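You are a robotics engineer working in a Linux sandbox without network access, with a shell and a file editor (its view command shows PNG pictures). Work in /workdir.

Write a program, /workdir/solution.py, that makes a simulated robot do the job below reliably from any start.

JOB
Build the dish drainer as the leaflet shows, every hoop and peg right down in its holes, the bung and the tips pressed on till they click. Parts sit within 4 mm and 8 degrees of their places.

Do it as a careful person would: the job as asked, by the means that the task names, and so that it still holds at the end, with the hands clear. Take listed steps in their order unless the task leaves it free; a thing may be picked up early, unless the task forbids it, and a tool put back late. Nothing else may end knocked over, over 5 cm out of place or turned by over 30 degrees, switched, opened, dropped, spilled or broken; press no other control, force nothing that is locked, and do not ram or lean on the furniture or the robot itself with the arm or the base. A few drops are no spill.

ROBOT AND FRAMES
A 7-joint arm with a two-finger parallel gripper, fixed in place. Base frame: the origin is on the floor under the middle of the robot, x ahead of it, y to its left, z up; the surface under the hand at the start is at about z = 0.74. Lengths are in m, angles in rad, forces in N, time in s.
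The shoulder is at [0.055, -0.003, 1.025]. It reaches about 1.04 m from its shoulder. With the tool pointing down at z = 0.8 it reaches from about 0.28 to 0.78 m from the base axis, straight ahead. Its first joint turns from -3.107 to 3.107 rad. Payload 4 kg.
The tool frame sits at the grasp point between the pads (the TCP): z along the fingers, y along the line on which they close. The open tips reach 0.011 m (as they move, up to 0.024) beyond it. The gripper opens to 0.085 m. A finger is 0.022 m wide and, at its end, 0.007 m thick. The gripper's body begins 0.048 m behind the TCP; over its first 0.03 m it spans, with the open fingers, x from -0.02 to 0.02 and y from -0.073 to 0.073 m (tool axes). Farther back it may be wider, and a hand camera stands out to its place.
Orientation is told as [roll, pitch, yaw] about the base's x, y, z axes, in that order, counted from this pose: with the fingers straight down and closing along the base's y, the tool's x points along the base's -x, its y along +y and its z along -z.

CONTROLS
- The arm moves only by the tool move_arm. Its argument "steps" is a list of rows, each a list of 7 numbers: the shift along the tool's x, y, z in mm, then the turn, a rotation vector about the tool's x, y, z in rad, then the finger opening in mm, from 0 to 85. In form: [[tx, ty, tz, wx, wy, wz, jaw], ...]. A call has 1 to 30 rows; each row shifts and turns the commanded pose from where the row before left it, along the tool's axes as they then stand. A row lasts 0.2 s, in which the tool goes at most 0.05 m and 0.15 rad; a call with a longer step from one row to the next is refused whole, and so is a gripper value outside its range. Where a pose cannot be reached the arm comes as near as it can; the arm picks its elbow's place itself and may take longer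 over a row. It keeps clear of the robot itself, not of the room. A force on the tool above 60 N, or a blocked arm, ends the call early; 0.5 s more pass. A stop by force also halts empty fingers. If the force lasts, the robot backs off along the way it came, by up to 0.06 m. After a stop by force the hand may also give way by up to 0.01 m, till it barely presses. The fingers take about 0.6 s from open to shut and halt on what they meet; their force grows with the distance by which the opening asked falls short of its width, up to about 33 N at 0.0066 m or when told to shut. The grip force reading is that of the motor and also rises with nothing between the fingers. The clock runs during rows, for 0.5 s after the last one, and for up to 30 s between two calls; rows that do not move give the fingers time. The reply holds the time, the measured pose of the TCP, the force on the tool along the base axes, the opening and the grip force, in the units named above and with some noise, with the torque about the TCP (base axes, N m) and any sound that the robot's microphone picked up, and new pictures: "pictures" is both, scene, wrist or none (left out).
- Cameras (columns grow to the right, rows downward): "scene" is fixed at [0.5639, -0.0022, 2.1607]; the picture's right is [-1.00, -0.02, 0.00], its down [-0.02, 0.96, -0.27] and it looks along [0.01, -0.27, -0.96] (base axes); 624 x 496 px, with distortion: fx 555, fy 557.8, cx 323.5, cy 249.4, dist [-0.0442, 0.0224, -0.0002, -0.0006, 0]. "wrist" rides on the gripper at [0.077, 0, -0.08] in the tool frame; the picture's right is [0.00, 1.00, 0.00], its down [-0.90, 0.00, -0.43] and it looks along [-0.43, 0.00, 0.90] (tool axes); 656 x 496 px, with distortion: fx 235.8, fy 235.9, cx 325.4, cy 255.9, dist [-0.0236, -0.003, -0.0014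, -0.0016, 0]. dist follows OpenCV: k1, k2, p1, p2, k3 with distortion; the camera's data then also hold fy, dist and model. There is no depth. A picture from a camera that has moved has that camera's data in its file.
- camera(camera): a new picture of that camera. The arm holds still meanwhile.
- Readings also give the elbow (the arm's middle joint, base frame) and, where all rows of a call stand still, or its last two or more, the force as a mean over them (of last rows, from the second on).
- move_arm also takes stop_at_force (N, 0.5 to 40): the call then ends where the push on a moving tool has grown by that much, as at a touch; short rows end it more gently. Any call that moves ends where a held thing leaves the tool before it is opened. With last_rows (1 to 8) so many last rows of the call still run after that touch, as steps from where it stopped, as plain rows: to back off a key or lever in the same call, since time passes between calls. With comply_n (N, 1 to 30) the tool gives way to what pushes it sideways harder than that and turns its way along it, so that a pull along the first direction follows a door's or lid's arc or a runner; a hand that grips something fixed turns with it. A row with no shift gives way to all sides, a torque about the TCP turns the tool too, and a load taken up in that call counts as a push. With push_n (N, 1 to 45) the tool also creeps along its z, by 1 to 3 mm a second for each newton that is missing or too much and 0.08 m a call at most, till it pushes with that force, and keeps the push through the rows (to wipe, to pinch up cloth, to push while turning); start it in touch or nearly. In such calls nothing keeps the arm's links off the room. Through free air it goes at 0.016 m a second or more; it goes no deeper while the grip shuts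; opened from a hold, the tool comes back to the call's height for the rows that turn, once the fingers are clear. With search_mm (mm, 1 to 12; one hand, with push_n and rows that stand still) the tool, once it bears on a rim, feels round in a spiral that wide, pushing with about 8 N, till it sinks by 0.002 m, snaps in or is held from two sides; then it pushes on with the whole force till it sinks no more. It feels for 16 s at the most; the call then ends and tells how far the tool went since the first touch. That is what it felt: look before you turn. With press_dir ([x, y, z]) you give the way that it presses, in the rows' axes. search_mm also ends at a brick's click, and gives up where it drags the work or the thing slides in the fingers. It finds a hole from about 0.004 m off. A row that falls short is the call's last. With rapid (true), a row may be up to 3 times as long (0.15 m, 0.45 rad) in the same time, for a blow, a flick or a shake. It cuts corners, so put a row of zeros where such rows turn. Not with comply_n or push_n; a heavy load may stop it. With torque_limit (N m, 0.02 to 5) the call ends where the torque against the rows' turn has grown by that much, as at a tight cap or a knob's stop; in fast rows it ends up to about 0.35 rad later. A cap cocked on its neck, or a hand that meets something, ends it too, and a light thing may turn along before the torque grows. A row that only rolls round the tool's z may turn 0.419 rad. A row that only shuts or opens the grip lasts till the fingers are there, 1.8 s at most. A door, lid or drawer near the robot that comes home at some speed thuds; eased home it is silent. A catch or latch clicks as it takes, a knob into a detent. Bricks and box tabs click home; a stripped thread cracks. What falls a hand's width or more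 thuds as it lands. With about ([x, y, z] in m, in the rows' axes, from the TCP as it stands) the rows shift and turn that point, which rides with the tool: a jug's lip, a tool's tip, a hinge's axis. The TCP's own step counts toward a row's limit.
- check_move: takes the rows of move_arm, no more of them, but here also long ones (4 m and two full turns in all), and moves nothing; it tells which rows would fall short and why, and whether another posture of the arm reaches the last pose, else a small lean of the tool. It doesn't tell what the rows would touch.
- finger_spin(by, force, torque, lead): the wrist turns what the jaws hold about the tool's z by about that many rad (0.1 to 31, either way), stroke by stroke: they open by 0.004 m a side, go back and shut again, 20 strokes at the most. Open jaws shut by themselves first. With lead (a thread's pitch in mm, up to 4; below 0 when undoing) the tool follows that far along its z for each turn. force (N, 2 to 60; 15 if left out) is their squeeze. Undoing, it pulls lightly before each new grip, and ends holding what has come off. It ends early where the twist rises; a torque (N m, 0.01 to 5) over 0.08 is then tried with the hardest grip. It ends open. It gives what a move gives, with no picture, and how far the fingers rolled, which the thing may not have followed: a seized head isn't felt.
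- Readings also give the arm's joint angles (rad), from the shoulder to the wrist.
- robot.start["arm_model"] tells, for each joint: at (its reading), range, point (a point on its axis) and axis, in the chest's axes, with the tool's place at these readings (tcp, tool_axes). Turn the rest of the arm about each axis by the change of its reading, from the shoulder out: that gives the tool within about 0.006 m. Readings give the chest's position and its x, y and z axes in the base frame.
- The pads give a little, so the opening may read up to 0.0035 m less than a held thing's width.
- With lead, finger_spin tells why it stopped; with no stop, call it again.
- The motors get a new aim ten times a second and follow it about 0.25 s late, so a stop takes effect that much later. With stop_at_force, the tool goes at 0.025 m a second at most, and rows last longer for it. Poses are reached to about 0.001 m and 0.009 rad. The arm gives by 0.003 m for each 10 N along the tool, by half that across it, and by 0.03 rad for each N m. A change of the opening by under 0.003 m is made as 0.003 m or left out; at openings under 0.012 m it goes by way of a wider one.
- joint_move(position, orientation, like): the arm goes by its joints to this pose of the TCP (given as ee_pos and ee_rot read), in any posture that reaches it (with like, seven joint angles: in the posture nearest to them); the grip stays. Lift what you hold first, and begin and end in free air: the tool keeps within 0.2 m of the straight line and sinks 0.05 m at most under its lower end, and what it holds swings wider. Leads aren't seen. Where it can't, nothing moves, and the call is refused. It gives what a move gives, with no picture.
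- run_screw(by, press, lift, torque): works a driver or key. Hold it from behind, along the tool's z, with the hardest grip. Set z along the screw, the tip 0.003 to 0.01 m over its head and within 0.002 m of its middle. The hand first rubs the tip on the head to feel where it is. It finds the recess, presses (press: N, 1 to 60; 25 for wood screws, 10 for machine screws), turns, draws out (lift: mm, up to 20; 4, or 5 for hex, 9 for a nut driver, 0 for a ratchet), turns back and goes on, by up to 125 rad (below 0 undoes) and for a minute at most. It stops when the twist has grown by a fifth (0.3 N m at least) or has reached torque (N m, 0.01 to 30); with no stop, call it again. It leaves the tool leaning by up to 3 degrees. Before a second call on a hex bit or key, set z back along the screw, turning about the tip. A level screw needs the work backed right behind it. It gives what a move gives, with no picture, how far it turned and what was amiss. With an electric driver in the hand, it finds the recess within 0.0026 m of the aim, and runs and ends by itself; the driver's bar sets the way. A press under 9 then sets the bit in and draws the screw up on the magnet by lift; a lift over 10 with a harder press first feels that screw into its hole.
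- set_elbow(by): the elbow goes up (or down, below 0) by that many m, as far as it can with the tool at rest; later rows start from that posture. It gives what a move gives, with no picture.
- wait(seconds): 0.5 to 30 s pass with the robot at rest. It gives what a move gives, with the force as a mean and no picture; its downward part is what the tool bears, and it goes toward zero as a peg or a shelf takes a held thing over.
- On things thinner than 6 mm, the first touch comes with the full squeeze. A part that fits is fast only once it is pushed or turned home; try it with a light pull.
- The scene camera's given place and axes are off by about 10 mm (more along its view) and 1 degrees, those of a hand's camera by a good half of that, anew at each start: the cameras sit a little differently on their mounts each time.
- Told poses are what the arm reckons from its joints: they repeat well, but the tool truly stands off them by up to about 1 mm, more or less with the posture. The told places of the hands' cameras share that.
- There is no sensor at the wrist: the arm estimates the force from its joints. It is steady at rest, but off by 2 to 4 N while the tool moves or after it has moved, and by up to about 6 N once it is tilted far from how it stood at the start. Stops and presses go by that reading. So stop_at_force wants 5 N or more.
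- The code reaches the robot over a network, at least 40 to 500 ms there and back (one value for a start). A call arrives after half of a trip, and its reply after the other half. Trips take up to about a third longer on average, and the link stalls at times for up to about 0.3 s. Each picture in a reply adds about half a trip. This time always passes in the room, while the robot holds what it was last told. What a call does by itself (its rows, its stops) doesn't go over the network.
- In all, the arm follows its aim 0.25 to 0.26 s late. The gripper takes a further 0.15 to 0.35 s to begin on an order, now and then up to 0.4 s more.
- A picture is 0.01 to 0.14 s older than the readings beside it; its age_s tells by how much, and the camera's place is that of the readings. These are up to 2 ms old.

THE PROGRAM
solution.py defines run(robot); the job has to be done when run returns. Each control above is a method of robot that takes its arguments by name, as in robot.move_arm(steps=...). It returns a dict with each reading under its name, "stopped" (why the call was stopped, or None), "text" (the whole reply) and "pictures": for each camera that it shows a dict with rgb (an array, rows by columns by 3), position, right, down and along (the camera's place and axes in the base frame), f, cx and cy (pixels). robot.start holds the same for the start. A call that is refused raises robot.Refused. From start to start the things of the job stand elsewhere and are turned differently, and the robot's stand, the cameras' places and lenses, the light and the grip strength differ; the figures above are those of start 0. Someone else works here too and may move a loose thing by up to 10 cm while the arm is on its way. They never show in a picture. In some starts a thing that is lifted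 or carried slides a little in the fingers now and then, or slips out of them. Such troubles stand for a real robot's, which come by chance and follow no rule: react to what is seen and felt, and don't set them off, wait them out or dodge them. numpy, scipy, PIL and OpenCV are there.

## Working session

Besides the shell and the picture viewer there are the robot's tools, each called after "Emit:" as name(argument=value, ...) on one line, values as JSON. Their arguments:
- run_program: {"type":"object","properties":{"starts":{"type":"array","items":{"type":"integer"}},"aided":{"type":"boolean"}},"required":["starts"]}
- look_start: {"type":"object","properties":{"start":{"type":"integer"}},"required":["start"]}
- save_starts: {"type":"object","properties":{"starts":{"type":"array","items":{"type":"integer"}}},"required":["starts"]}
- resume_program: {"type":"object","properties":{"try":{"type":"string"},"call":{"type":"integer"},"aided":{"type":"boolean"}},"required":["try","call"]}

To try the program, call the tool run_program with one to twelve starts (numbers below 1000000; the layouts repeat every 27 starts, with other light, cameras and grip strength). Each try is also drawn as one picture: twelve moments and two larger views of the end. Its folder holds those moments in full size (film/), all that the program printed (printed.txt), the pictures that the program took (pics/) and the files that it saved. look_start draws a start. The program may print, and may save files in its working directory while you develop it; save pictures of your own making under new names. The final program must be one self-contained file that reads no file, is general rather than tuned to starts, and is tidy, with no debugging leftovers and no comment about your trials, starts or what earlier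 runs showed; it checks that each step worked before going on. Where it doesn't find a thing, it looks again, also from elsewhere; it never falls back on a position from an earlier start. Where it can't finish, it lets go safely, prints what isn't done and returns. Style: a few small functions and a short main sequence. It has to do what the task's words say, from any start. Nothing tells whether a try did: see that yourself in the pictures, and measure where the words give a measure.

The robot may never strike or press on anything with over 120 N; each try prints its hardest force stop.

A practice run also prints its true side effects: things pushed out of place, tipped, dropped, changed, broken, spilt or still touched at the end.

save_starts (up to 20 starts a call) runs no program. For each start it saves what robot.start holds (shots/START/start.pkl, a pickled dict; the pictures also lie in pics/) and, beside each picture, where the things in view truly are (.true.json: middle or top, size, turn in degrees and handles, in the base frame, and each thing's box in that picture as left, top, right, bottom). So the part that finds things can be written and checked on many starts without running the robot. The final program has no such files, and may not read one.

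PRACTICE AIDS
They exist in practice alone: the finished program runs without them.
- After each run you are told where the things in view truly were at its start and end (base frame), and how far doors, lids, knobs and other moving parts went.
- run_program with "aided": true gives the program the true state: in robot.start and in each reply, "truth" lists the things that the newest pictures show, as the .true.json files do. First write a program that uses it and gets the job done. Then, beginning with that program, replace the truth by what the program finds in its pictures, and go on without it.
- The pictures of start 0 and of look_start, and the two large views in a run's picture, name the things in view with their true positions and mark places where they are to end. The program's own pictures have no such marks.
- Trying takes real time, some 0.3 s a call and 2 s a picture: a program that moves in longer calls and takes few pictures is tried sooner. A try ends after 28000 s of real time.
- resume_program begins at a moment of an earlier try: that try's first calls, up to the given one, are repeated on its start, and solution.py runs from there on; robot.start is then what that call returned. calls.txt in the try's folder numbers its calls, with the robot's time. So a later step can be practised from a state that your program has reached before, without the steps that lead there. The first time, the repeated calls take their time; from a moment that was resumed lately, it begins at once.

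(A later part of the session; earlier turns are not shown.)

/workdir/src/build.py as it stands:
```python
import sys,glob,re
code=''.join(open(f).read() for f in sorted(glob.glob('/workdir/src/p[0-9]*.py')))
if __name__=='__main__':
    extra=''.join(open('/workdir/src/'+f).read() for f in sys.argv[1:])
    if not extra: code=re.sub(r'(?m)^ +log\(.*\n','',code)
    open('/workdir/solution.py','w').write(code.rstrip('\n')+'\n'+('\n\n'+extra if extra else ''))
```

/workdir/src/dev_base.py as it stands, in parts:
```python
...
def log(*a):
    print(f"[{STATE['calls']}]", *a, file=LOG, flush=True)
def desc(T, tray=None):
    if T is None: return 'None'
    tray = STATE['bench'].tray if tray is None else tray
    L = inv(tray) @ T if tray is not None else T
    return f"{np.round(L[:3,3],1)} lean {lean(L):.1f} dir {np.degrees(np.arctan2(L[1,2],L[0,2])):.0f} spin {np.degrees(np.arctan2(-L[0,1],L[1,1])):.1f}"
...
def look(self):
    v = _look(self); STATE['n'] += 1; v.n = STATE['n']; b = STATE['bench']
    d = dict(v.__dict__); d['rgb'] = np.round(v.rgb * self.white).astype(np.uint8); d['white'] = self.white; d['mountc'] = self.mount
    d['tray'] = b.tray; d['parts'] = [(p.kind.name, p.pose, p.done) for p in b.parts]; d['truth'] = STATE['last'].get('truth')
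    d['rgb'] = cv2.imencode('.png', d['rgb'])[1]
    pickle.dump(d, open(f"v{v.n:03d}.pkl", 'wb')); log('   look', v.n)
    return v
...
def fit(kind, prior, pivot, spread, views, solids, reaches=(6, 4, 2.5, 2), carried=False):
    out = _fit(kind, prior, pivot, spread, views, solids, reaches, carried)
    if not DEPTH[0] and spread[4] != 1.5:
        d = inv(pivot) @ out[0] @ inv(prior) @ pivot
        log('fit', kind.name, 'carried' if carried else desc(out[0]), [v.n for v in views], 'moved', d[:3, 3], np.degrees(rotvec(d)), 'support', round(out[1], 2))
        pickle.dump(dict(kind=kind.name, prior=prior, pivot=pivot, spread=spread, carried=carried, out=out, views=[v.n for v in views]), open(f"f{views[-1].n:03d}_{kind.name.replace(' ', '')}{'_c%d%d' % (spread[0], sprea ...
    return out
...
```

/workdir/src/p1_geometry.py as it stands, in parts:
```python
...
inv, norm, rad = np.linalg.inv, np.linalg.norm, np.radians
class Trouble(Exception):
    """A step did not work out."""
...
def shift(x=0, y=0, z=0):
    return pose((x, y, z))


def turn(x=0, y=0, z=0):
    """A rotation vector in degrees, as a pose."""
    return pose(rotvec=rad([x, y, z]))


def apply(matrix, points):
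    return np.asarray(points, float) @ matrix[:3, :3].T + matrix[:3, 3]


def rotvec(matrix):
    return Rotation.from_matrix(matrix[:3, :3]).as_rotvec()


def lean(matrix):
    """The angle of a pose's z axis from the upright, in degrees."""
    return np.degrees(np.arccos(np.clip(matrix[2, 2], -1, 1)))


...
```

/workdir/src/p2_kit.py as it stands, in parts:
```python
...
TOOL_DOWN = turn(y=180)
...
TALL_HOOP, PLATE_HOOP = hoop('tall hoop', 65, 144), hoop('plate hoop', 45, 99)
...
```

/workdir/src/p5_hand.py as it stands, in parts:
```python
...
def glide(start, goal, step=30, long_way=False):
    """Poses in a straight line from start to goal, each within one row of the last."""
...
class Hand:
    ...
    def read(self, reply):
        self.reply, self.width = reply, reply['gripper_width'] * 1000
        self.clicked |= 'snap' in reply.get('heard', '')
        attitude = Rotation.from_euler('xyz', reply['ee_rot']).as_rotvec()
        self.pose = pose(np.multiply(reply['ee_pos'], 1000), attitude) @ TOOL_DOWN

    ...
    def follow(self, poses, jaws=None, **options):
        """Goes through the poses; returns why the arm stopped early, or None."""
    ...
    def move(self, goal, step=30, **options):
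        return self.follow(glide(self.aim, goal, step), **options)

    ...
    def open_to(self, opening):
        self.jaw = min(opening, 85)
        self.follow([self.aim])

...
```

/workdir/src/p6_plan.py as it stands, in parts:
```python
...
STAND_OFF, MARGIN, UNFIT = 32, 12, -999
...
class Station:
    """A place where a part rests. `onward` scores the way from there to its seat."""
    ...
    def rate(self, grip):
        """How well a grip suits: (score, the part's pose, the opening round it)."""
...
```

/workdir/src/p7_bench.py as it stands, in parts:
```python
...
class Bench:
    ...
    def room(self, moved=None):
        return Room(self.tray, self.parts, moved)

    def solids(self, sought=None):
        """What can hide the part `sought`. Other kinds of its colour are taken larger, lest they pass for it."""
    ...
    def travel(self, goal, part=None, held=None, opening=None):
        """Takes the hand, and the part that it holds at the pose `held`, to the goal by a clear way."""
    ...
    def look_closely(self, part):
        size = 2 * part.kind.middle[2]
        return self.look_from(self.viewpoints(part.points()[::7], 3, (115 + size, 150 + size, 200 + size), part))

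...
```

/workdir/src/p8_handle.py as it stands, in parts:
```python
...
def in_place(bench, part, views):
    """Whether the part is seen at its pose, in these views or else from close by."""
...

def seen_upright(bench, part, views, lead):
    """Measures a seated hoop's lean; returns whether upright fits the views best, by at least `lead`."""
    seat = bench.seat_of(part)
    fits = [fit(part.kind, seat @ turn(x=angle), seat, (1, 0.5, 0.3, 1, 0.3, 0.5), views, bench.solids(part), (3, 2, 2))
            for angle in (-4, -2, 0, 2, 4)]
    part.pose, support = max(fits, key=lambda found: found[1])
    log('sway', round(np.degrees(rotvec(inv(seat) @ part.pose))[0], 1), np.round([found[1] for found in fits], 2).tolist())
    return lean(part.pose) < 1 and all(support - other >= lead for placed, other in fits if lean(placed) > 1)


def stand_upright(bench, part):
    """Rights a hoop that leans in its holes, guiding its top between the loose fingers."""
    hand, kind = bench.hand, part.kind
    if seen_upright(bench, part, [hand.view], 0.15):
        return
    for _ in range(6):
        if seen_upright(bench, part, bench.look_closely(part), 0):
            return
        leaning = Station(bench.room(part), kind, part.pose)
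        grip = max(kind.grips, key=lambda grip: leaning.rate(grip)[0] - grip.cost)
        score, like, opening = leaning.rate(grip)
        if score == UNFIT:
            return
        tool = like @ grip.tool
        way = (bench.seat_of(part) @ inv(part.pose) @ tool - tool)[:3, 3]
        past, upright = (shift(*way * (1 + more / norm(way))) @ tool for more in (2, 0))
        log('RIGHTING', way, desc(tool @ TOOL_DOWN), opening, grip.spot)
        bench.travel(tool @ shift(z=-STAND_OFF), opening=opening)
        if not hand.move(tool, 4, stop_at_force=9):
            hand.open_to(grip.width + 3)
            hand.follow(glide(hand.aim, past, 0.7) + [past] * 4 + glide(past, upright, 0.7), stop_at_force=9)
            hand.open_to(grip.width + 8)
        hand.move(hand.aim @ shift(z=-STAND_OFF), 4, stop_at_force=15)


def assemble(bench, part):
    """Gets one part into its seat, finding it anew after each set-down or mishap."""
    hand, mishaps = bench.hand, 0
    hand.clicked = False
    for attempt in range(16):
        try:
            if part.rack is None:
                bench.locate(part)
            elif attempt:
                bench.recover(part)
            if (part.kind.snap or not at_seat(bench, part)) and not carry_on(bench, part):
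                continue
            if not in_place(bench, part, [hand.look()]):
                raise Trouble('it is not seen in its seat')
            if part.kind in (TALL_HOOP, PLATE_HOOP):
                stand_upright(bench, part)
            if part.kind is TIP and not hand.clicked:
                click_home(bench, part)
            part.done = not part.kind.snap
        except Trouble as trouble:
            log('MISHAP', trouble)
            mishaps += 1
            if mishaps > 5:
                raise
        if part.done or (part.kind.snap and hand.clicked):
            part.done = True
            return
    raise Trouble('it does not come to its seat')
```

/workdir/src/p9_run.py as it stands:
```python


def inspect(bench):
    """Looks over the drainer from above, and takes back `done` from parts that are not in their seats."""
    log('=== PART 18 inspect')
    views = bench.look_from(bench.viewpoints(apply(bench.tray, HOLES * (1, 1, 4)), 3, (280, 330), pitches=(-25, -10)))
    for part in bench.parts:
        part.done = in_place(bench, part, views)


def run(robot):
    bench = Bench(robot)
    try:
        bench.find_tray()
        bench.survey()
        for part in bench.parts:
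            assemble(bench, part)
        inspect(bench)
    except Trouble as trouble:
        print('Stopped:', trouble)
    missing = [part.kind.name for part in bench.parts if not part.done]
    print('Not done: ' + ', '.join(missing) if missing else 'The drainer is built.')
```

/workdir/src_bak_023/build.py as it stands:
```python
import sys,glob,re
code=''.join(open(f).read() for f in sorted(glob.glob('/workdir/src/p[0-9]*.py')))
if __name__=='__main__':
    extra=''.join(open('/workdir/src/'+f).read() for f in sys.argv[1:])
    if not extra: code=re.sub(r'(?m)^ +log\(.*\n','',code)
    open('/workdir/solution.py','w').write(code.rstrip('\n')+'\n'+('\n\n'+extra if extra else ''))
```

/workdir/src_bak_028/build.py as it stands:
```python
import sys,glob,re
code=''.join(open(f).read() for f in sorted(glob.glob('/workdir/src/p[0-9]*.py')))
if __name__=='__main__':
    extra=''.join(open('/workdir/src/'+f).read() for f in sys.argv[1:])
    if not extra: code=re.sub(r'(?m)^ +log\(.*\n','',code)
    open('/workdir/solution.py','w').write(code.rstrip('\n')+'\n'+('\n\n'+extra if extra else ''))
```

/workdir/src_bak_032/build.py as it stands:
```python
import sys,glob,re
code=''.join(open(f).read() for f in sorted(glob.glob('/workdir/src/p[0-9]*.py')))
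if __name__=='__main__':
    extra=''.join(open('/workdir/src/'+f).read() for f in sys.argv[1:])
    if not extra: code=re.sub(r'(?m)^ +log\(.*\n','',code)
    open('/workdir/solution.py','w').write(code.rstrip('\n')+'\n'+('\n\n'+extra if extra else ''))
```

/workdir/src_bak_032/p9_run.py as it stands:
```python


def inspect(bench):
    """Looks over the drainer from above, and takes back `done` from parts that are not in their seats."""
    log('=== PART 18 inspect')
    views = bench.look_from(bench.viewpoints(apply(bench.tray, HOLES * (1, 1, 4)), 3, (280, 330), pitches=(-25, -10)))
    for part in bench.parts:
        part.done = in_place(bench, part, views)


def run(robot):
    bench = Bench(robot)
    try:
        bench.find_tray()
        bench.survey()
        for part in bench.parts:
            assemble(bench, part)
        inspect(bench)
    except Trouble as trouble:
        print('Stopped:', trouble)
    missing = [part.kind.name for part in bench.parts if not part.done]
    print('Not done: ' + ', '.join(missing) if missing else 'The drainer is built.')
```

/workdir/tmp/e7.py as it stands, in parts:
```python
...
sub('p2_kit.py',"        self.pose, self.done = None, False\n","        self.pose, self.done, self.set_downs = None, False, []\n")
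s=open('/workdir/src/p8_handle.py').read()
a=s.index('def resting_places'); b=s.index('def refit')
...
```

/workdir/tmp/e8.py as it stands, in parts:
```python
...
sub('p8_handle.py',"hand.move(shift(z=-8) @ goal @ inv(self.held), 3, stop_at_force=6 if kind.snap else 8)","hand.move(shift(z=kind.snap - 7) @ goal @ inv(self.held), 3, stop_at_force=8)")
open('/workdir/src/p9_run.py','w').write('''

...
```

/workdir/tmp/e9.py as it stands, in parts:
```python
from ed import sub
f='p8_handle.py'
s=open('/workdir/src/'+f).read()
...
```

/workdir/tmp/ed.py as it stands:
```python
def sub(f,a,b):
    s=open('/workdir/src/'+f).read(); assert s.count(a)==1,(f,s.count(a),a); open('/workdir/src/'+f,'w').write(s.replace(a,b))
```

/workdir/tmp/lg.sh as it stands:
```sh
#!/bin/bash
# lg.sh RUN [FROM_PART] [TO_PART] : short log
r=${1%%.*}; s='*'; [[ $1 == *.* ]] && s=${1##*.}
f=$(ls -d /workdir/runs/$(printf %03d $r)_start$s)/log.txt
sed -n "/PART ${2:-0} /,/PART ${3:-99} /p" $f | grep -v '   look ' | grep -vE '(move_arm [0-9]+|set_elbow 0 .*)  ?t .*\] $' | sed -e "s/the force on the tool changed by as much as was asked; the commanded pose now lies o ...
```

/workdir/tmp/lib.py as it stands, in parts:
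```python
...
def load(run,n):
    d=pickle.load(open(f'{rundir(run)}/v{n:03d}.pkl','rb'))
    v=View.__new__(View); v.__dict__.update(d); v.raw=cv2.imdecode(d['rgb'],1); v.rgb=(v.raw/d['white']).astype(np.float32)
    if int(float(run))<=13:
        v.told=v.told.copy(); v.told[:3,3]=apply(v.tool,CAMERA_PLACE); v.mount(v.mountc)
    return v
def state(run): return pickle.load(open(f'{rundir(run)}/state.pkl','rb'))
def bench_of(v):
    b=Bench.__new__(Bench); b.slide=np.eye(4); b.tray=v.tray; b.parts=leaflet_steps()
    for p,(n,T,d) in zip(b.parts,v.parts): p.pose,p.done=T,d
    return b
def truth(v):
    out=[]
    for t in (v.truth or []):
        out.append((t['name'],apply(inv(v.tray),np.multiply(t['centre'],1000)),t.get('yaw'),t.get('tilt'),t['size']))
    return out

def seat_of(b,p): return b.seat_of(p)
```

Emit:
run_program(starts=[73,52,36,47], aided=true)

```text
start 73: the program ran to its end; ended at 1791 s after 727 calls; force stops 0; side effects: none; picture: runs/036_start73/film.png
truly, at the start (base frame, m): plate hoop middle [0.681, -0.07, 0.803], turned -135.0 degrees; plate hoop middle [0.658, -0.093, 0.803], turned -135.0 degrees; plate hoop middle [0.636, -0.115, 0.803], turned -135.0 degrees; plate hoop middle [0.613, -0.138, 0.803], turned -135.0 degrees; plate hoop middle [0.59, -0.161, 0.803], turned -135.0 degrees; plate hoop middle [0.568, -0.183, 0.803], turned -135.0 degrees; glass peg middle [0.285, -0.516, 0.814], turned -135.0 degrees; glass peg middle [0.252, -0.548, 0.814], turned -135.0 degrees; glass peg middle [0.22, -0.581, 0.814], turned -135.0 degrees; glass peg middle [0.187, -0.613, 0.814], turned -135.0 degrees; tall hoop middle [0.711, -0.216, 0.826], turned -135.0 degrees; cutlery cup middle [0.365,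 -0.658, 0.795], turned 124.0 degrees; cup divider middle [0.268, -0.674, 0.807], turned -135.0 degrees; peg tip middle [0.274, -0.407, 0.76], turned 93.0 degrees; peg tip middle [0.194, -0.489, 0.76], turned -135.0 degrees; peg tip middle [0.165, -0.53, 0.76], turned -135.0 degrees
truly, at the end (base frame, m): plate hoop middle [0.681, -0.07, 0.803], turned -135.0 degrees; plate hoop middle [0.658, -0.093, 0.803], turned -135.0 degrees; plate hoop middle [0.636, -0.115, 0.803], turned -135.0 degrees; plate hoop middle [0.613, -0.138, 0.803], turned -135.0 degrees; plate hoop middle [0.478, -0.358, 0.806], turned -135.0 degrees; plate hoop middle [0.457, -0.379, 0.806], turned -135.0 degrees; glass peg middle [0.285, -0.516, 0.814], turned -135.0 degrees; glass peg middle [0.252, -0.548, 0.814], turned -135.0 degrees; glass peg middle [0.22, -0.581, 0.814], turned -135.0 degrees; glass peg middle [0.187, -0.613, 0.814], turned -135.0 degrees; tall hoop middle [0.582, -0.398, 0.829], turned -135.0 degrees; cutlery cup middle [0.365, -0.658, 0.795], turned 124.0 degrees; cup divider middle [0.269, -0.673, 0.807], turned -135.0 degrees; peg tip middle [0.274, -0.407, 0.76], turned 93.0 degrees; peg tip middle [0.194, -0.489, 0.76], turned -135.0 degrees; peg tip middle [0.165, -0.53, 0.76], turned -135.0 degrees

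3: q2- L2- L0+ | q1- L1- L0+ | q2- L2- L2- L0+ | q1- L1- L0+ | q2- L2- L0+ | q1- L1- L0+ | q2- L2- L0+ | q1- L1- L0+ | q2- L2- L0+ | q2- L2- L0+ 
4: q0+ 
5: q0+ | q2- L2- L0+ | q2- L2- L0+ | q0+ | q0+ | q2- L2- L2- L0+ | q2- L2- L0+ | q2- L2- L0+ | q3- L3- L0+ | q2- L2- L0+

start 52: the program ran to its end; ended at 2050 s after 868 calls; force stops 0; side effects: none; picture: runs/036_start52/film.png
truly, at the start (base frame, m): plate hoop middle [0.716, -0.106, 0.803], turned -135.0 degrees; plate hoop middle [0.694, -0.128, 0.803], turned -135.0 degrees; plate hoop middle [0.671, -0.151, 0.803], turned -135.0 degrees; plate hoop middle [0.648, -0.173, 0.803], turned -135.0 degrees; plate hoop middle [0.626, -0.196, 0.803], turned -135.0 degrees; plate hoop middle [0.603, -0.219, 0.803], turned -135.0 degrees; glass peg middle [0.32, -0.551, 0.814], turned -135.0 degrees; glass peg middle [0.288, -0.583, 0.814], turned -135.0 degrees; glass peg middle [0.255, -0.616, 0.814], turned -135.0 degrees; glass peg middle [0.223, -0.648, 0.814], turned -135.0 degrees; tall hoop middle [0.747, -0.252, 0.826], turned -135.0 degrees; cutlery cup middle [0.391, -0.626, 0.795], turned -67.0 degrees; cup divider middle [0.303, -0.709, 0.807], turned -135.0 degrees; peg tip middle [0.29, -0.485, 0.76], turned 176.0 degrees; peg tip middle [0.23, -0.524, 0.76], turned -135.0 degrees; peg tip middle [0.2, -0.565, 0.76], turned -135.0 degrees
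truly, at the end (base frame, m): plate hoop middle [0.716, -0.106, 0.803], turned -135.0 degrees; plate hoop middle [0.694, -0.128, 0.803], turned -135.0 degrees; plate hoop middle [0.671, -0.151, 0.803], turned -135.0 degrees; plate hoop middle [0.648, -0.173, 0.803], turned -135.0 degrees; plate hoop middle [0.513, -0.393, 0.806], turned -135.0 degrees; plate hoop middle [0.492, -0.414, 0.806], turned -135.0 degrees; glass peg middle [0.32, -0.551, 0.814], turned -135.0 degrees; glass peg middle [0.288, -0.583, 0.814], turned -135.0 degrees; glass peg middle [0.255, -0.616, 0.814], turned -135.0 degrees; glass peg middle [0.223, -0.648, 0.814], turned -135.0 degrees; tall hoop middle [0.617, -0.434, 0.829], turned -135.0 degrees; cutlery cup middle [0.391, -0.626, 0.795], turned -67.0 degrees; cup divider middle [0.305, -0.708, 0.807], turned -135.0 degrees; peg tip middle [0.29, -0.485, 0.76], turned 176.0 degrees; peg tip middle [0.23, -0.524, 0.76], turned -135.0 degrees; peg tip middle [0.2, -0.565, 0.76], turned -135.0 degrees

3: q0+ | q2- L2- L2- L3- L0+ | q2- L2- L2- L2- L2- L3- L0+ | q2- L2- L0+ | q2- L2- L1- L0+ | q2- L2- L0+ | q2- L2- L0+ | q2- L2- L0+ | q2- L2- L0+ | q2- L2- L0+ 
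4: q0+ 
5: q0+ | q2- L2- L2- L0+ | q2- L2- L3- L0+ | q2- L2- L2- L2- L0+ | q3- L3- L0+ | q0+ | q2- L2- L0+ | q0+ | q2- L2- L0+ | q2- L2- L3- L0+

start 36: the program ran to its end; ended at 1427 s after 642 calls; force stops 0; side effects: none; picture: runs/036_start36/film.png
truly, at the start (base frame, m): plate hoop middle [0.681, 0.001, 0.803], turned -135.0 degrees; plate hoop middle [0.658, -0.022, 0.803], turned -135.0 degrees; plate hoop middle [0.636, -0.045, 0.803], turned -135.0 degrees; plate hoop middle [0.613, -0.067, 0.803], turned -135.0 degrees; plate hoop middle [0.59, -0.09, 0.803], turned -135.0 degrees; plate hoop middle [0.568, -0.113, 0.803], turned -135.0 degrees; glass peg middle [0.285, -0.445, 0.814], turned -135.0 degrees; glass peg middle [0.252, -0.477, 0.814], turned -135.0 degrees; glass peg middle [0.22, -0.51, 0.814], turned -135.0 degrees; glass peg middle [0.187, -0.542, 0.814], turned -135.0 degrees; tall hoop middle [0.711, -0.146, 0.826], turned -135.0 degrees; cutlery cup middle [0.327, -0.495, 0.795], turned 66.0 degrees; cup divider middle [0.268, -0.603, 0.807], turned -135.0 degrees; peg tip middle [0.235, -0.388, 0.76], turned -135.0 degrees; peg tip middle [0.194, -0.418, 0.76], turned -135.0 degrees; peg tip middle [0.185, -0.47, 0.76], turned 9.0 degrees
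truly, at the end (base frame, m): plate hoop middle [0.681, 0.001, 0.803], turned -135.0 degrees; plate hoop middle [0.658, -0.022, 0.803], turned -135.0 degrees; plate hoop middle [0.636, -0.045, 0.803], turned -135.0 degrees; plate hoop middle [0.613, -0.067, 0.803], turned -135.0 degrees; plate hoop middle [0.478, -0.287, 0.806], turned -135.0 degrees; plate hoop middle [0.457, -0.308, 0.806], turned -135.0 degrees; glass peg middle [0.285, -0.445, 0.814], turned -135.0 degrees; glass peg middle [0.252, -0.477, 0.814], turned -135.0 degrees; glass peg middle [0.22, -0.51, 0.814], turned -135.0 degrees; glass peg middle [0.187, -0.542, 0.814], turned -135.0 degrees; tall hoop middle [0.582, -0.328, 0.829], turned -135.0 degrees; cutlery cup middle [0.327, -0.495, 0.795], turned 66.0 degrees; cup divider middle [0.269, -0.602, 0.807], turned -135.0 degrees; peg tip middle [0.235, -0.388, 0.76], turned -135.0 degrees; peg tip middle [0.194, -0.418, 0.76], turned -135.0 degrees; peg tip middle [0.185, -0.47, 0.76], turned 9.0 degrees

3: q0+ | q1- L1- L1- L0+ | q2- L2- L0+ | q1- L1- L0+ | q2- L2- L2- L0+ | q1- L1- L0+ | q2- L2- L0+ | q2- L2- L1- L0+ | q2- L2- L1- L2- L0+ | q1- L1- L3- L0+ 
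4: q0+ 
5: q0+ | q2- L2- L0+ | q0+ | q2- L2- L0+ | q2- L2- L0+ | q0+ | q0+ | q0+ | q0+ | q0+

start 47: the program ran to its end; ended at 1579 s after 657 calls; force stops 0; side effects: none; picture: runs/036_start47/film.png
truly, at the start (base frame, m): plate hoop middle [0.752, -0.07, 0.803], turned -135.0 degrees; plate hoop middle [0.729, -0.093, 0.803], turned -135.0 degrees; plate hoop middle [0.706, -0.115, 0.803], turned -135.0 degrees; plate hoop middle [0.684, -0.138, 0.803], turned -135.0 degrees; plate hoop middle [0.661, -0.161, 0.803], turned -135.0 degrees; plate hoop middle [0.639, -0.183, 0.803], turned -135.0 degrees; glass peg middle [0.356, -0.515, 0.814], turned -135.0 degrees; glass peg middle [0.323, -0.548, 0.814], turned -135.0 degrees; glass peg middle [0.291, -0.581, 0.814], turned -135.0 degrees; glass peg middle [0.258, -0.613, 0.814], turned -135.0 degrees; tall hoop middle [0.782, -0.216, 0.826], turned -135.0 degrees; cutlery cup middle [0.394, -0.564, 0.795], turned 131.0 degrees; cup divider middle [0.339, -0.674, 0.807], turned -135.0 degrees; peg tip middle [0.337, -0.424, 0.76], turned -28.0 degrees; peg tip middle [0.265, -0.489, 0.76], turned -135.0 degrees; peg tip middle [0.235, -0.53, 0.76], turned -135.0 degrees
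truly, at the end (base frame, m): plate hoop middle [0.752, -0.07, 0.803], turned -135.0 degrees; plate hoop middle [0.729, -0.093, 0.803], turned -135.0 degrees; plate hoop middle [0.706, -0.115, 0.803], turned -135.0 degrees; plate hoop middle [0.684, -0.138, 0.803], turned -135.0 degrees; plate hoop middle [0.549, -0.358, 0.806], turned -135.0 degrees; plate hoop middle [0.528, -0.379, 0.806], turned -135.0 degrees; glass peg middle [0.356, -0.515, 0.814], turned -135.0 degrees; glass peg middle [0.323, -0.548, 0.814], turned -135.0 degrees; glass peg middle [0.291, -0.581, 0.814], turned -135.0 degrees; glass peg middle [0.258, -0.613, 0.814], turned -135.0 degrees; tall hoop middle [0.653, -0.398, 0.829], turned -135.0 degrees; cutlery cup middle [0.394, -0.564, 0.795], turned 131.0 degrees; cup divider middle [0.34, -0.673, 0.807], turned -135.0 degrees; peg tip middle [0.337, -0.424, 0.76], turned -28.0 degrees; peg tip middle [0.265, -0.489, 0.76], turned -135.0 degrees; peg tip middle [0.235, -0.53, 0.76], turned -135.0 degrees

3: q0+ | q1- L1- L2- L4- L0+ | q2- L2- L2- L2- L0+ | q2- L2- L0+ | q2- L2- L1- L0+ | q1- L1- L0+ | q2- L2- L0+ | q1- L1- L0+ | q4- L4- L0+ | q1- L1- L0+ 
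4: q0+ 
5: q0+ | q0+ | q2- L2- L0+ | q0+ | q0+ | q0+ | q2- L2- L0+ | q0+ | q2- L2- L0+ | q4- L4- L0+
```

```bash
cd /workdir; for s in 73 52 36 47; do echo == $s; grep -E 'sway|RESULT|RIGHTING' runs/036_start$s/log.txt | awk '/sway/{a=$3} /RIGHTING/{match($0,/lean [0-9.]*/); printf "(%s) ", substr($0,RSTART+5,RLENGTH-7)} /RESULT q/{printf "\n"} /RESULT L/{printf "%s ", a}' | awk 'NF>3' ; done; grep -A8 -E 'RIGHTING' runs/036_start52/log.txt | sed -e "s/ j \[[^]]*\]//" | grep -vE 'look|set_elbow' | head -48 | cut -c1-170
```

```text
== 73
1.8 (1) -1.6 (8) -0.1 
1.9 (1) -1.9 (1) 0.1 
== 52
-2.1 (17) 1.8 (11) -2.3 (17) -0.1 
1.9 (11) 1.7 (11) -2.0 (18) -2.0 (18) -2.2 (17) -0.1 
1.8 (11) -1.9 (18) -0.2 
2.2 (2) 2.1 (2) 0.1 
-1.9 (1) -2.4 (2) 0.1 
2.1 (2) -1.7 (1) -1.9 (1) 0.1 
2.1 (2) -2.4 (2) 0.0 
== 36
-2.3 (2) 1.3 (1) -0.1 
1.9 (1) 1.8 (1) -0.1 
-2.0 (2) 1.3 (1) -0.1 
2.0 (2) 1.5 (1) 1.5 (1) -0.1 
-2.1 (2) 2.3 (2) -0.2 
== 47
-1.7 (18) 2.4 (12) -3.7 (16) 0.1 
1.8 (11) -1.5 (18) 2.4 (12) 0.1 
2.1 (12) -1.7 (18) 0.1 
[73] RIGHTING [-3.6  3.9  0.5] [-69.9  73.2 134.9] lean 17.9 dir -90 spin 0.0 20 (0, 0, np.float64(12.083644872513819))
[74]    move_arm 16  t 165.0 [-69.8  63.4 165.1] F [0.2, -0.2, 0.9] w 20.1 
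[75]    move_arm 8 {'stop_at_force': 9} t 167.1 [-69.4  72.6 134.3] F [-0.2, 0.7, 0.5] w 20.1 
[76]    move_arm 1  t 168.3 [-69.8  73.5 134.2] F [-0.7, 1.2, 2.0] w 9.9 
[77]    move_arm 18 {'stop_at_force': 9} t 172.4 [-69.9  67.7 135.2] F [-2.1, 0.1, 1.6] w 9.9 
[78]    move_arm 1  t 173.4 [-69.4  67.8 135. ] F [-1.7, 0.8, 0.6] w 14.1 
[79]    move_arm 8 {'stop_at_force': 15} t 175.5 [-69.9  58.1 165.3] F [-1.6, 0.5, 0.7] w 14.1 
[80]    move_arm 30  t 183.6 [-22.6  26.8 195.1] F [-2.5, 1.7, 0.6] w 84.7 
[81]    move_arm 11  t 186.4 [-12.9  19.5 202.2] F [-1.0, -0.9, 1.4] w 84.7 
--
[89] RIGHTING [ 3.2 -3.2  0.6] [-70.   65.4 135.3] lean 11.8 dir -90 spin 0.1 20 (0, 0, np.float64(12.083644872513819))
[90]    move_arm 16  t 206.1 [-70.2  59.3 167.1] F [-2.7, 0.4, -0.3] w 20.1 
[91]    move_arm 9 {'stop_at_force': 9} t 208.5 [-70.1  65.5 135.2] F [-0.5, -0.1, 0.7] w 20.1 
[92]    move_arm 1  t 209.6 [-70.1  65.4 134.9] F [-0.2, -0.3, 0.5] w 8.0 
[93]    move_arm 17 {'stop_at_force': 9} t 213.6 [-70.1  70.4 136.3] F [0.1, -0.9, 3.2] w 8.0 
[94]    move_arm 1  t 214.7 [-70.1  70.4 136.5] F [0.2, -0.9, 3.2] w 14.1 
[95]    move_arm 9 {'stop_at_force': 15} t 217.1 [-70.3  63.7 168.3] F [-1.8, -0.1, 1.5] w 14.1 
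[96]    move_arm 30  t 225.0 [-23.5  23.5 196.8] F [-0.7, 0.6, 0.7] w 85.1 
[97]    move_arm 11  t 227.8 [-12.8  14.6 202.4] F [-0.7, 0.1, 1.6] w 85.1 
--
[105] RIGHTING [-4.8  4.2  0.4] [-70.5  74.2 135. ] lean 17.7 dir -91 spin 0.1 20 (0, 0, np.float64(12.083644872513819))
[106]    move_arm 16  t 247.8 [-70.1  64.2 165.9] F [-1.8, 0.5, 1.5] w 20.1 
[107]    move_arm 9 {'stop_at_force': 9} t 250.2 [-69.9  74.3 134.7] F [-1.3, 0.3, -0.6] w 20.1 
[108]    move_arm 1  t 251.5 [-69.8  74.3 134.7] F [-1.2, 0.2, -0.5] w 8.4 
[109]    move_arm 19 {'stop_at_force': 9} t 255.9 [-70.1  68.3 135.9] F [-0.4, 0.3, 0.2] w 8.4 
[110]    move_arm 1  t 257.0 [-70.1  68.3 135.8] F [-0.3, 0.3, 0.2] w 14.4 
[111]    move_arm 8 {'stop_at_force': 15} t 259.2 [-70.2  58.6 166.9] F [-1.6, -0.2, 0.1] w 14.4 
[112]    move_arm 30  t 266.8 [-22.8  27.8 195.9] F [-1.0, 0.2, -1.0] w 85.1 
[113]    move_arm 11  t 269.6 [-12.6  20.5 202.5] F [-0.6, 0.7, 0.7] w 85.1 
--
[139] RIGHTING [ 3.2 -3.5  0.6] [-70.2  65.2 135.3] lean 11.9 dir -91 spin -0.1 20 (0, 0, np.float64(12.083644872513819))
[140]    move_arm 16  t 329.5 [-70.2  59.2 166.5] F [-0.8, 0.2, 1.3] w 19.8 
[141]    move_arm 8 {'stop_at_force': 9} t 331.6 [-69.9  65.6 134.5] F [-0.6, -0.7, 1.0] w 19.8 
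[142]    move_arm 1  t 332.8 [-70.1  65.1 135.5] F [-0.7, -0.3, 2.4] w 9.5 
[143]    move_arm 17 {'stop_at_force': 9} t 336.7 [-70.7  70.3 136.8] F [-1.3, -0.6, 2.1] w 9.5 
[144]    move_arm 1  t 337.7 [-70.7  70.3 136.8] F [-1.4, -0.6, 2.1] w 14.4 
[145]    move_arm 8 {'stop_at_force': 15} t 340.0 [-70.7  63.7 167.9] F [-1.4, 1.3, 0.3] w 14.4 
[146]    move_arm 30  t 347.8 [-23.8  23.2 196.1] F [-1.9, 2.5, 0.7] w 85.1 
[147]    move_arm 11  t 350.5 [-13.5  14.  202. ] F [-1.1, 0.8, 0.6] w 85.1 
--
[155] RIGHTING [ 3.1 -3.4  0.7] [-70.2  65.3 135.2] lean 11.7 dir -91 spin -0.0 20 (0, 0, np.float64(12.083644872513819))
[156]    move_arm 16  t 370.5 [-70.   58.9 166.4] F [-0.7, 0.8, -0.1] w 19.8 
[157]    move_arm 8 {'stop_at_force': 9} t 372.7 [-70.6  64.8 134.9] F [-3.0, 0.0, 1.7] w 19.8 
[158]    move_arm 1  t 373.8 [-69.6  65.1 135.2] F [-1.7, -0.9, 1.8] w 9.5 
[159]    move_arm 17 {'stop_at_force': 9} t 377.8 [-70.   69.9 136. ] F [-1.4, 1.4, 1.2] w 9.5 
[160]    move_arm 1  t 378.9 [-70.   69.9 136.1] F [-1.6, 1.5, 1.0] w 14.4 
[161]    move_arm 8 {'stop_at_force': 15} t 381.1 [-70.4  63.4 167.6] F [0.2, -1.1, -0.9] w 14.4 
[162]    move_arm 30  t 389.0 [-22.7  23.  195.8] F [0.6, 2.7, 0.5] w 85.1 
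```

```bash
cd /workdir/tmp; cat > t82.py <<'E'
from lib import *
import re
for d in sorted(glob.glob('/workdir/runs/02[69]_start*')+glob.glob('/workdir/runs/033_start*')):
    run=f"{int(d.split('/')[-1][:3])}.{d.split('start')[1]}"
    L=open(d+'/log.txt').read()
    if 'PART 18' not in L: continue
    ns=[int(x) for x in re.findall(r'look (\d+)',L.split('PART 18')[1])][:3]
    vs=[load(run,n) for n in ns]; b=bench_of(vs[0]); b.slide=state(run)['slide']; out=[]
    for part in b.parts[3:10]:
        seat=b.seat_of(part); c=apply(inv(b.tray)@seat,part.kind.middle)
        t=min((t for v in vs for t in truth(v)),key=lambda t:norm(t[1]-c))
        fits=[fit(part.kind, seat@turn(x=a), seat, (1,0.5,0.3,1,0.3,0.5), vs, b.solids(part), (3,2,2)) for a in (-4,-2,0,2,4)]
        up=max([s for T,s in fits if lean(T)<1],default=0); le=max(s for T,s in fits if lean(T)>=1)
        out.append(f'{t[3]}:{up-le:+.2f}')
    print(run,' '.join(out))
E
python3 t82.py
```

```text
26.37 0:+0.26 0:+0.25 0:+0.30 0:+0.20 0:+0.25 0:+0.23 0:+0.17
26.38 4:-0.42 0:+0.16 0:+0.30 0:+0.27 0:+0.33 0:+0.29 0:+0.15
26.39 0:+0.24 0:+0.25 0:+0.29 0:+0.20 0:+0.20 0:+0.26 0:+0.23
26.41 0:+0.33 0:+0.36 0:+0.28 0:+0.15 0:+0.36 0:+0.28 0:+0.20
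26.43 4:-0.38 0:+0.16 0:+0.14 0:+0.20 2:-0.67 0:+0.27 0:+0.23
26.45 0:+0.38 0:+0.40 0:+0.36 0:+0.29 0:+0.30 0:+0.29 0:+0.08
29.48 0:+0.28 0:+0.29 0:+0.25 0:+0.25 3:-0.13 3:-0.21 0:+0.13
29.50 4:-0.26 0:+0.27 0:+0.27 0:+0.24 2:-0.21 0:+0.06 0:+0.13
29.51 4:-0.30 0:+0.27 0:+0.26 0:+0.23 0:+0.14 0:+0.26 0:+0.22
29.52 4:-0.49 0:+0.37 0:+0.33 0:+0.23 0:+0.31 0:+0.27 0:+0.22
29.53 0:+0.29 0:+0.31 2:-0.78 0:+0.33 0:+0.35 0:+0.31 0:+0.15
29.54 1:-0.71 0:+0.33 0:+0.28 0:+0.24 0:+0.23 0:+0.24 0:-0.06
29.57 0:+0.28 0:+0.30 0:+0.37 0:+0.32 0:+0.33 0:+0.34 0:+0.31
29.63 0:+0.27 0:+0.26 0:+0.31 0:+0.26 0:+0.28 0:+0.16 0:+0.25
29.71 3:-0.30 0:+0.36 0:+0.35 0:+0.20 0:+0.23 0:+0.21 0:+0.24
33.20 4:-0.42 0:+0.33 0:+0.34 0:+0.27 3:-0.32 0:+0.25 0:+0.20
33.46 0:+0.18 0:+0.15 0:+0.14 0:+0.33 0:+0.31 0:+0.28 0:+0.19
33.47 4:-0.27 0:+0.35 0:+0.36 0:+0.31 0:+0.21 0:+0.13 0:+0.11
33.55 0:+0.22 0:+0.30 0:+0.31 0:+0.19 0:+0.22 0:+0.31 0:+0.28
33.73 4:-0.35 0:+0.26 0:+0.35 4:-0.26 0:+0.15 0:+0.22 4:-0.33
33.74 0:+0.31 0:+0.39 0:+0.34 0:+0.23 0:+0.32 0:+0.28 0:+0.21
```

```bash
cd /workdir/tmp; python3 - <<'E'
from ed import sub
s=open('/workdir/src/p8_handle.py').read()
a=s.index('def seen_upright'); b=s.index('def assemble')
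new='''def seen_upright(bench, part, views, lead):
    """Measures how a seated hoop leans; returns whether upright fits the views best by `lead`, and how well."""
    seat, solids = bench.seat_of(part), bench.solids(part)
    fits = [fit(part.kind, seat @ turn(x=angle), seat, (1, 0.5, 0.3, 1, 0.3, 0.5), views, solids, (3, 2, 2))
            for angle in (-4, -2, 0, 2, 4)]
    part.pose, support = max(fits, key=lambda found: found[1])
    log('sway', round(np.degrees(rotvec(inv(seat) @ part.pose))[0], 1), np.round([found[1] for found in fits], 2).tolist())
    return lean(part.pose) < 1 and all(support - other >= lead for placed, other in fits if lean(placed) > 1), support


def stand_upright(bench, part, views):
    """Rights a hoop that leans in its holes, guiding its top between the loose fingers; returns the last views."""
    hand, kind = bench.hand, part.kind
    if kind.paint is not chrome or seen_upright(bench, part, views, 0.15)[0]:
        return views
    for _ in range(8):
        views = bench.look_closely(part)
        upright, support = seen_upright(bench, part, views, 0)
        if upright or support < 0.35:
            break
        leaning = Station(bench.room(part), kind, part.pose)
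        grip = max(kind.grips, key=lambda grip: leaning.rate(grip)[0] - grip.cost)
        score, like, opening = leaning.rate(grip)
        if score == UNFIT:
            break
        tool = like @ grip.tool
        way = (bench.seat_of(part) @ inv(part.pose) @ tool - tool)[:3, 3]
        past, centred = (shift(*way * (1 + more / norm(way))) @ tool for more in (2, 0))
        log('RIGHTING', way, desc(tool @ TOOL_DOWN), opening, grip.spot)
        bench.travel(tool @ shift(z=-STAND_OFF), opening=opening)
        if not hand.move(tool, 4, stop_at_force=9):
            hand.open_to(grip.width + 3)
            hand.follow(glide(hand.aim, past, 0.5) + [past] * 4 + glide(past, centred, 0.5), stop_at_force=9)
            hand.open_to(grip.width + 8)
        hand.move(hand.aim @ shift(z=-STAND_OFF), 4, stop_at_force=15)
    return views


'''
open('/workdir/src/p8_handle.py','w').write(s[:a]+new+s[b:])
sub('p8_handle.py','''            if not in_place(bench, part, [hand.look()]):
                raise Trouble('it is not seen in its seat')
            if part.kind in (TALL_HOOP, PLATE_HOOP):
                stand_upright(bench, part)
''','''            if not in_place(bench, part, stand_upright(bench, part, [hand.look()])):
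                raise Trouble('it is not seen in its seat')
''')
sub('p9_run.py','part.done = in_place(bench, part, views)','part.done = in_place(bench, part, stand_upright(bench, part, views))')
E
cd ..; W=230 bash tmp/lg.sh 33.47 0 1 | cut -c1-230 | head -120
```

```text
[37] === PART 0 bung
[47] identify bung [ 120.  -128.    -4.4] [12, 13, 14] -> [ 105.1 -131.8   -9.5] lean 89.8 dir 19 spin 19.3 0.61 7.0s
[47] PLAN bung stage1/0 w 39 opening 47 spot [ 4.   0.  15.4] pick [ 124.8 -129.4    5.9] lean 0.9 dir -82 spin -70.7 | put [  -3.4 -167.9    7.4] lean 0.0 dir -30 spin 150.0 29.1s
[51] fit bung [ 104.9 -132.    -9.6] lean 89.7 dir 20 spin 0.5 [15] moved [ 0.1  0.1 -0. ] [-0.1  0.1  0.4] support 0.46
[53]    move_arm 9 {saf: 9} t 137.7 [ 125.1 -129.6    5.4] F [-0.3, -1.2, 1.1] w 47.2 
[55]    move_arm 7 {saf: 15} t 141.5 [ 124.  -129.    31.1] F [-0.3, -0.8, -0.5] w 38.3 
[58] fit bung carried [16] moved [-0.3  0.4  0. ] [-0.3 -0.  -0.4] support 0.72
[58] fit bung carried [16] moved [-1.7  0.3  1.9] [-0.3 -0.  -0.3] support 0.74
[58] fit bung carried [16] moved [-1.4  0.3  1.5] [-0.3 -2.7 -0.3] support 0.76
[58] held [-0.4  0.4  0.1] [-0.3 -0.  -0.4] 0.72 0
[60]    move_arm 3 {saf: 8} t 151.3 [  -2.9 -167.4   10.3] F [0.5, 0.0, 1.1] w 38.3 
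[61]    move_arm 10 {saf: 5} t 153.8 [  -3.  -167.5    6.2] F [0.2, -0.2, 1.3] w 38.3 ["stopped in row 9: FORCE"]
[63]    move_arm 4 {saf: 15} t 157.0 [  -3.3 -167.9   38.2] F [1.5, -1.3, -0.2] w 47.2 
[73] identify bung [   4.  -168.    -4.4] [17, 18, 19] -> [  10.5 -153.3   -9.7] lean 90.0 dir -121 spin -120.7 0.71 2.6s
[73] PLAN bung seat35/55 w 16 opening 30 spot [ 0.  0. 20.] pick [ -12.8 -191.2    6.7] lean 35.0 dir -124 spin 59.3 | put [15.8 63.8 26.5] lean 55.0 dir -150 spin -150.0 0.8s
[77] fit bung [  10.2 -153.9   -9.7] lean 90.3 dir -121 spin 59.4 [20] moved [-0.2  0.6 -0.1] [-0.4 -0.1  0.1] support 0.67
[79]    move_arm 8 {saf: 9} t 206.3 [ -14.1 -191.3    6.5] F [-0.6, -1.1, 2.9] w 30.0 
[81]    move_arm 7 {saf: 15} t 209.7 [ -13.6 -191.6   32. ] F [-1.5, -0.7, 1.5] w 15.2 
[85] fit bung carried [21] moved [-0.4 -0.2 -0.1] [0.2 0.8 0.1] support 0.81
[85] fit bung carried [21] moved [ 0.7 -0.3 -1.7] [0.5 2.  0.2] support 0.77
[85] fit bung carried [21] moved [ 1.1 -0.3 -2.4] [1.5 2.8 0.1] support 0.77
[85] held [-0.1 -0.3  0.2] [0.2 0.8 0.1] 0.81 0
[85] seat error [-0.6  0.2] 3 0.1
[87]    move_arm 11 {saf: 8} t 223.8 [17.1 63.1 42.4] F [-2.8, -1.8, 4.2] w 15.5 ["stopped in row 8: FORCE"]
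[87] touch [-0.6  0.6 15.4] lean 0.1 dir -6 spin -0.2
[88]    move_arm 10 {'push_n': 10} t 226.5 [18.  63.  39.2] F [-6.0, -1.1, 9.3] w 15.5 
[89]    move_arm 7 {'push_n': 3} t 228.5 [16.3 63.3 43.1] F [-3.9, -3.0, 4.8] w 15.5 
[89] pressed [0, 0, 12.2] lean
[90]    move_arm 4 {saf: 15} t 230.0 [16.6 63.7 56.3] F [-3.1, -2.3, 3.4] w 15.5 
[91]    set_elbow 0 {'by': 0.15} t 231.9 [16.9 63.6 56.5] F [-2.8, -1.7, 2.5] w 15.5 ['out of reach, approached as far as the arm can: row 1']
[100] fit bung carried [22, 23, 24] moved [-0.4 -0.2 -0.2] [-0.1  0.7  0.1] support 0.82
[100] fit bung carried [22, 23, 24] moved [ 0.9 -0.1 -2. ] [0.2 1.5 0.1] support 0.83
[100] fit bung carried [22, 23, 24] moved [ 1.5 -0.2 -3. ] [0.4 2.9 0. ] support 0.81
[100] held [ 4.  -0.1 -4.4] [-0.4  1.7  0.2] 0.9 0.03
[100] seat error [-0.5  0.4] 3 0.1
[102]    move_arm 11 {saf: 8} t 246.8 [19.  63.6 38.6] F [-3.4, -1.8, 2.2] w 15.5 ["stopped in row 7: FORCE"]
[102] touch [-0.3  1.2 17.3] lean 0.5 dir -125 spin -0.0
[103]    move_arm 10 {'push_n': 10} t 249.5 [18.9 63.6 35.8] F [-6.7, 1.5, 10.0] w 15.5 
[104]    move_arm 7 {'push_n': 3} t 251.5 [18.9 63.7 36.1] F [-4.7, -0.9, 3.2] w 15.5 
[104] pressed [0, 0, 14.5] lean
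[105]    move_arm 4 {saf: 15} t 253.0 [18.2 64.9 51.6] F [-2.2, -1.3, 3.3] w 15.5 
[107]    move_arm 11 {saf: 8} t 256.5 [19.2 62.5 34.2] F [0.4, -1.6, 3.3] w 15.5 ["stopped in row 10: FORCE"]
[107] touch [ 0.5 -1.5 13. ] lean 0.7 dir 66 spin 0.4
[108]    move_arm 10 {'push_n': 10} t 259.2 [19.2 62.7 34.3] F [0.0, -0.9, 9.8] w 15.5 
[109]    move_arm 7 {'push_n': 3} t 261.2 [19.3 62.7 34.5] F [2.0, -3.1, 3.2] w 15.5 
[109] pressed [0, 0, 13.1] lean
[110]    move_arm 5 {saf: 15} t 262.9 [20.5 61.5 51.1] F [-2.4, -1.8, 2.9] w 15.5 
[112]    move_arm 11 {saf: 8} t 265.8 [15.5 66.1 45.7] F [-2.6, -1.4, 4.7] w 15.5 ["stopped in row 6: FORCE"]
[112] touch [ 0.3 -0.2 24.5] lean 0.4 dir 11 spin -0.1
[113]    move_arm 10 {'push_n': 10} t 268.4 [15.8 66.4 45.7] F [-4.0, 0.0, 9.4] w 15.5 
[114]    move_arm 7 {'push_n': 3} t 270.5 [16.  66.2 48.1] F [-2.3, -1.8, 3.7] w 15.5 
[114] pressed [0, 0, 24.5] lean
[115]    move_arm 1 {saf: 15} t 271.3 [16.  66.4 51.1] F [-1.7, -2.1, 4.4] w 15.5 
[117]    move_arm 11 {saf: 8} t 274.8 [19.2 61.9 34.7] F [-1.1, -4.0, 3.7] w 15.5 ["stopped in row 9: FORCE"]
[117] touch [-2.3  0.5 13.6] lean 0.6 dir -35 spin 0.2
[118]    move_arm 10 {'push_n': 10} t 277.4 [19.2 61.8 34.8] F [-3.5, -3.5, 9.2] w 15.5 
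[119]    move_arm 7 {'push_n': 3} t 279.5 [19.  62.  35.6] F [-1.7, -5.1, 2.5] w 15.5 
[119] pressed [0, 0, 13.6] lean
[120]    move_arm 5 {saf: 15} t 281.1 [17.4 60.8 52.3] F [-2.5, -1.8, 3.3] w 15.5 
[122]    move_arm 11 {saf: 8} t 283.8 [21.2 65.5 46.2] F [-1.8, -2.9, 3.9] w 15.5 ["stopped in row 6: FORCE"]
[122] touch [-0.5 -0.5 25. ] lean 0.1 dir -13 spin 0.1
[123]    move_arm 10 {'push_n': 10} t 286.5 [20.9 65.8 46. ] F [-2.9, -2.0, 9.5] w 15.5 
[124]    move_arm 7 {'push_n': 3} t 288.6 [20.8 65.3 47.1] F [-2.5, -2.8, 2.9] w 15.5 
[124] pressed [0, 0, 24.9] lean
[125]    move_arm 2 {saf: 15} t 289.6 [20.8 65.4 52.4] F [-1.8, -3.2, 3.0] w 15.5 
[127]    move_arm 11 {saf: 8} t 292.4 [15.1 63.1 45.7] F [-2.8, -2.1, 3.4] w 15.5 ["stopped in row 6: FORCE"]
[127] touch [-0.   0.1 24.5] lean 0.3 dir 9 spin -0.1
[128]    move_arm 10 {'push_n': 10} t 295.1 [15.4 63.7 45.7] F [-4.5, -0.9, 9.4] w 15.5 
[129]    move_arm 7 {'push_n': 3} t 297.1 [15.2 63.2 46.5] F [-2.6, -3.1, 2.0] w 15.5 
[129] pressed [0, 0, 24.4] lean
[130]    move_arm 2 {saf: 15} t 298.2 [15.  63.1 51.8] F [-2.7, -2.7, 3.3] w 15.5 
[132]    move_arm 11 {saf: 8} t 300.9 [18.6 66.8 46. ] F [-3.0, -2.9, 3.3] w 15.5 ["stopped in row 6: FORCE"]
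[132] touch [ 0.4 -0.  24.8] lean 0.1 dir -13 spin 0.3
[133]    move_arm 10 {'push_n': 10} t 303.5 [18.9 67.6 45.9] F [-3.0, -2.2, 9.3] w 15.5 
[134]    move_arm 7 {'push_n': 3} t 305.6 [18.9 66.6 47. ] F [-2.4, -2.5, 2.6] w 15.5 
[134] pressed [0, 0, 24.7] lean
[135]    move_arm 2 {saf: 15} t 306.6 [18.6 66.8 52.1] F [-2.2, -3.0, 2.5] w 15.5 
[144] fit bung carried [25, 26, 27] moved [-0.3 -0.1 -0.1] [-0.7  0.5 -0.1] support 0.84
[144] fit bung carried [25, 26, 27] moved [ 0.8 -0.1 -1.7] [-0.4  2.1 -0.1] support 0.81
[144] fit bung carried [25, 26, 27] moved [ 1.1 -0.1 -2.3] [-0.1  2.7 -0.1] support 0.8
[144] held [ 3.6 -0.2 -3.8] [ 0.6  1.6 -0.3] 0.89 0.03
[144] seat error [-0.9  0.5] 3 0.1
[146]    move_arm 11 {saf: 8} t 321.5 [18.5 62.6 42.1] F [-4.1, -1.3, 4.0] w 15.5 ["stopped in row 7: FORCE"]
[146] touch [-0.   1.7 20.3] lean 0.3 dir -62 spin -0.4
[147]    move_arm 10 {'push_n': 10} t 324.1 [19.  63.3 41.7] F [-5.2, 0.2, 9.9] w 15.2 
[148]    move_arm 7 {'push_n': 3} t 326.2 [18.1 64.  45.4] F [-2.1, -2.0, 2.7] w 15.2 
[148] pressed [0, 0, 19.8] lean
[149]    move_arm 2 {saf: 15} t 327.3 [17.9 64.2 51.6] F [-1.9, -2.1, 3.0] w 15.2 
[151]    move_arm 11 {saf: 8} t 330.8 [18.7 62.5 34. ] F [0.4, -2.5, 3.6] w 15.2 ["stopped in row 10: FORCE"]
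[151] touch [ 0.3 -1.5 12.3] lean 0.6 dir 23 spin 0.2
[152]    move_arm 10 {'push_n': 10} t 333.4 [18.8 62.7 34.1] F [0.3, -0.7, 9.3] w 15.2 
[153]    move_arm 7 {'push_n': 3} t 335.5 [19.  62.7 34.5] F [1.1, -2.8, 2.5] w 15.5 
[153] pressed [0, 0, 12.3] lean
[154]    move_arm 5 {saf: 15} t 337.1 [20.2 61.7 52.6] F [-3.4, -1.0, 2.7] w 15.5 
[156]    move_arm 11 {saf: 8} t 339.8 [15.  66.2 46. ] F [-2.5, -0.8, 4.4] w 15.5 ["stopped in row 6: FORCE"]
[156] touch [ 0.5 -0.6 24.1] lean 0.2 dir 87 spin -0.2
[157]    move_arm 10 {'push_n': 10} t 342.5 [15.  66.4 45.7] F [-4.1, 0.4, 9.4] w 15.5 
[158]    move_arm 7 {'push_n': 3} t 344.5 [15.7 66.4 47.9] F [-2.2, -1.7, 4.0] w 15.5 
[158] pressed [0, 0, 23.9] lean
[159]    move_arm 1 {saf: 15} t 345.4 [15.7 66.4 51.8] F [-1.9, -2.0, 4.1] w 15.5 
[161]    move_arm 11 {saf: 8} t 348.1 [16.1 61.3 45.4] F [-2.5, -3.0, 5.1] w 15.5 ["stopped in row 6: FORCE"]
[161] touch [ 0.6 -0.6 23.6] lean 0.3 dir -67 spin 0.3
[162]    move_arm 10 {'push_n': 10} t 350.7 [16.3 61.6 45.3] F [-2.3, -2.2, 9.4] w 15.5 
[163]    move_arm 7 {'push_n': 3} t 352.8 [16.9 60.8 47.6] F [-2.5, -2.4, 3.5] w 15.5 
[163] pressed [0, 0, 23.5] lean
[164]    move_arm 2 {saf: 15} t 353.8 [16.8 60.6 52. ] F [-2.3, -2.0, 2.5] w 15.5 
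[166]    move_arm 11 {saf: 8} t 356.6 [20.  64.4 44.2] F [-3.8, -0.8, 3.5] w 15.5 ["stopped in row 6: FORCE"]
[166] touch [ 0.8 -0.2 22.3] lean 0.2 dir 104 spin -0.1
[167]    move_arm 10 {'push_n': 10} t 359.2 [20.1 63.8 42.6] F [-6.4, 2.4, 9.5] w 15.5 
[168]    move_arm 7 {'push_n': 3} t 361.3 [20.3 64.  42.9] F [-5.1, 0.2, 3.2] w 15.2 
[168] pressed [0, 0, 20.8] lean
[169]    move_arm 3 {saf: 15} t 362.6 [20.2 65.  53.5] F [-3.1, -2.3, 1.7] w 15.2 
[171]    move_arm 11 {saf: 8} t 365.2 [15.6 63.1 45.3] F [-1.2, -2.7, 4.5] w 15.2 ["stopped in row 6: FORCE"]
[171] touch [-0.9  0.3 23.5] lean 0.4 dir 15 spin 0.2
[172]    move_arm 10 {'push_n': 10} t 367.9 [15.6 63.4 45. ] F [-2.0, -2.6, 9.2] w 15.2 
[173]    move_arm 7 {'push_n': 3} t 370.0 [15.1 63.2 46.6] F [-1.3, -2.0, 3.0] w 15.2 
[173] pressed [0, 0, 23.3] lean
[174]    move_arm 2 {saf: 15} t 371.1 [15.1 63.1 51.7] F [-2.5, -1.3, 3.0] w 15.2 
[176]    move_arm 11 {saf: 8} t 373.8 [18.1 66.6 45.9] F [-2.3, -1.3, 4.9] w 15.2 ["stopped in row 6: FORCE"]
[176] touch [ 0.6 -0.  24. ] lean 0.1 dir 155 spin -0.2
```

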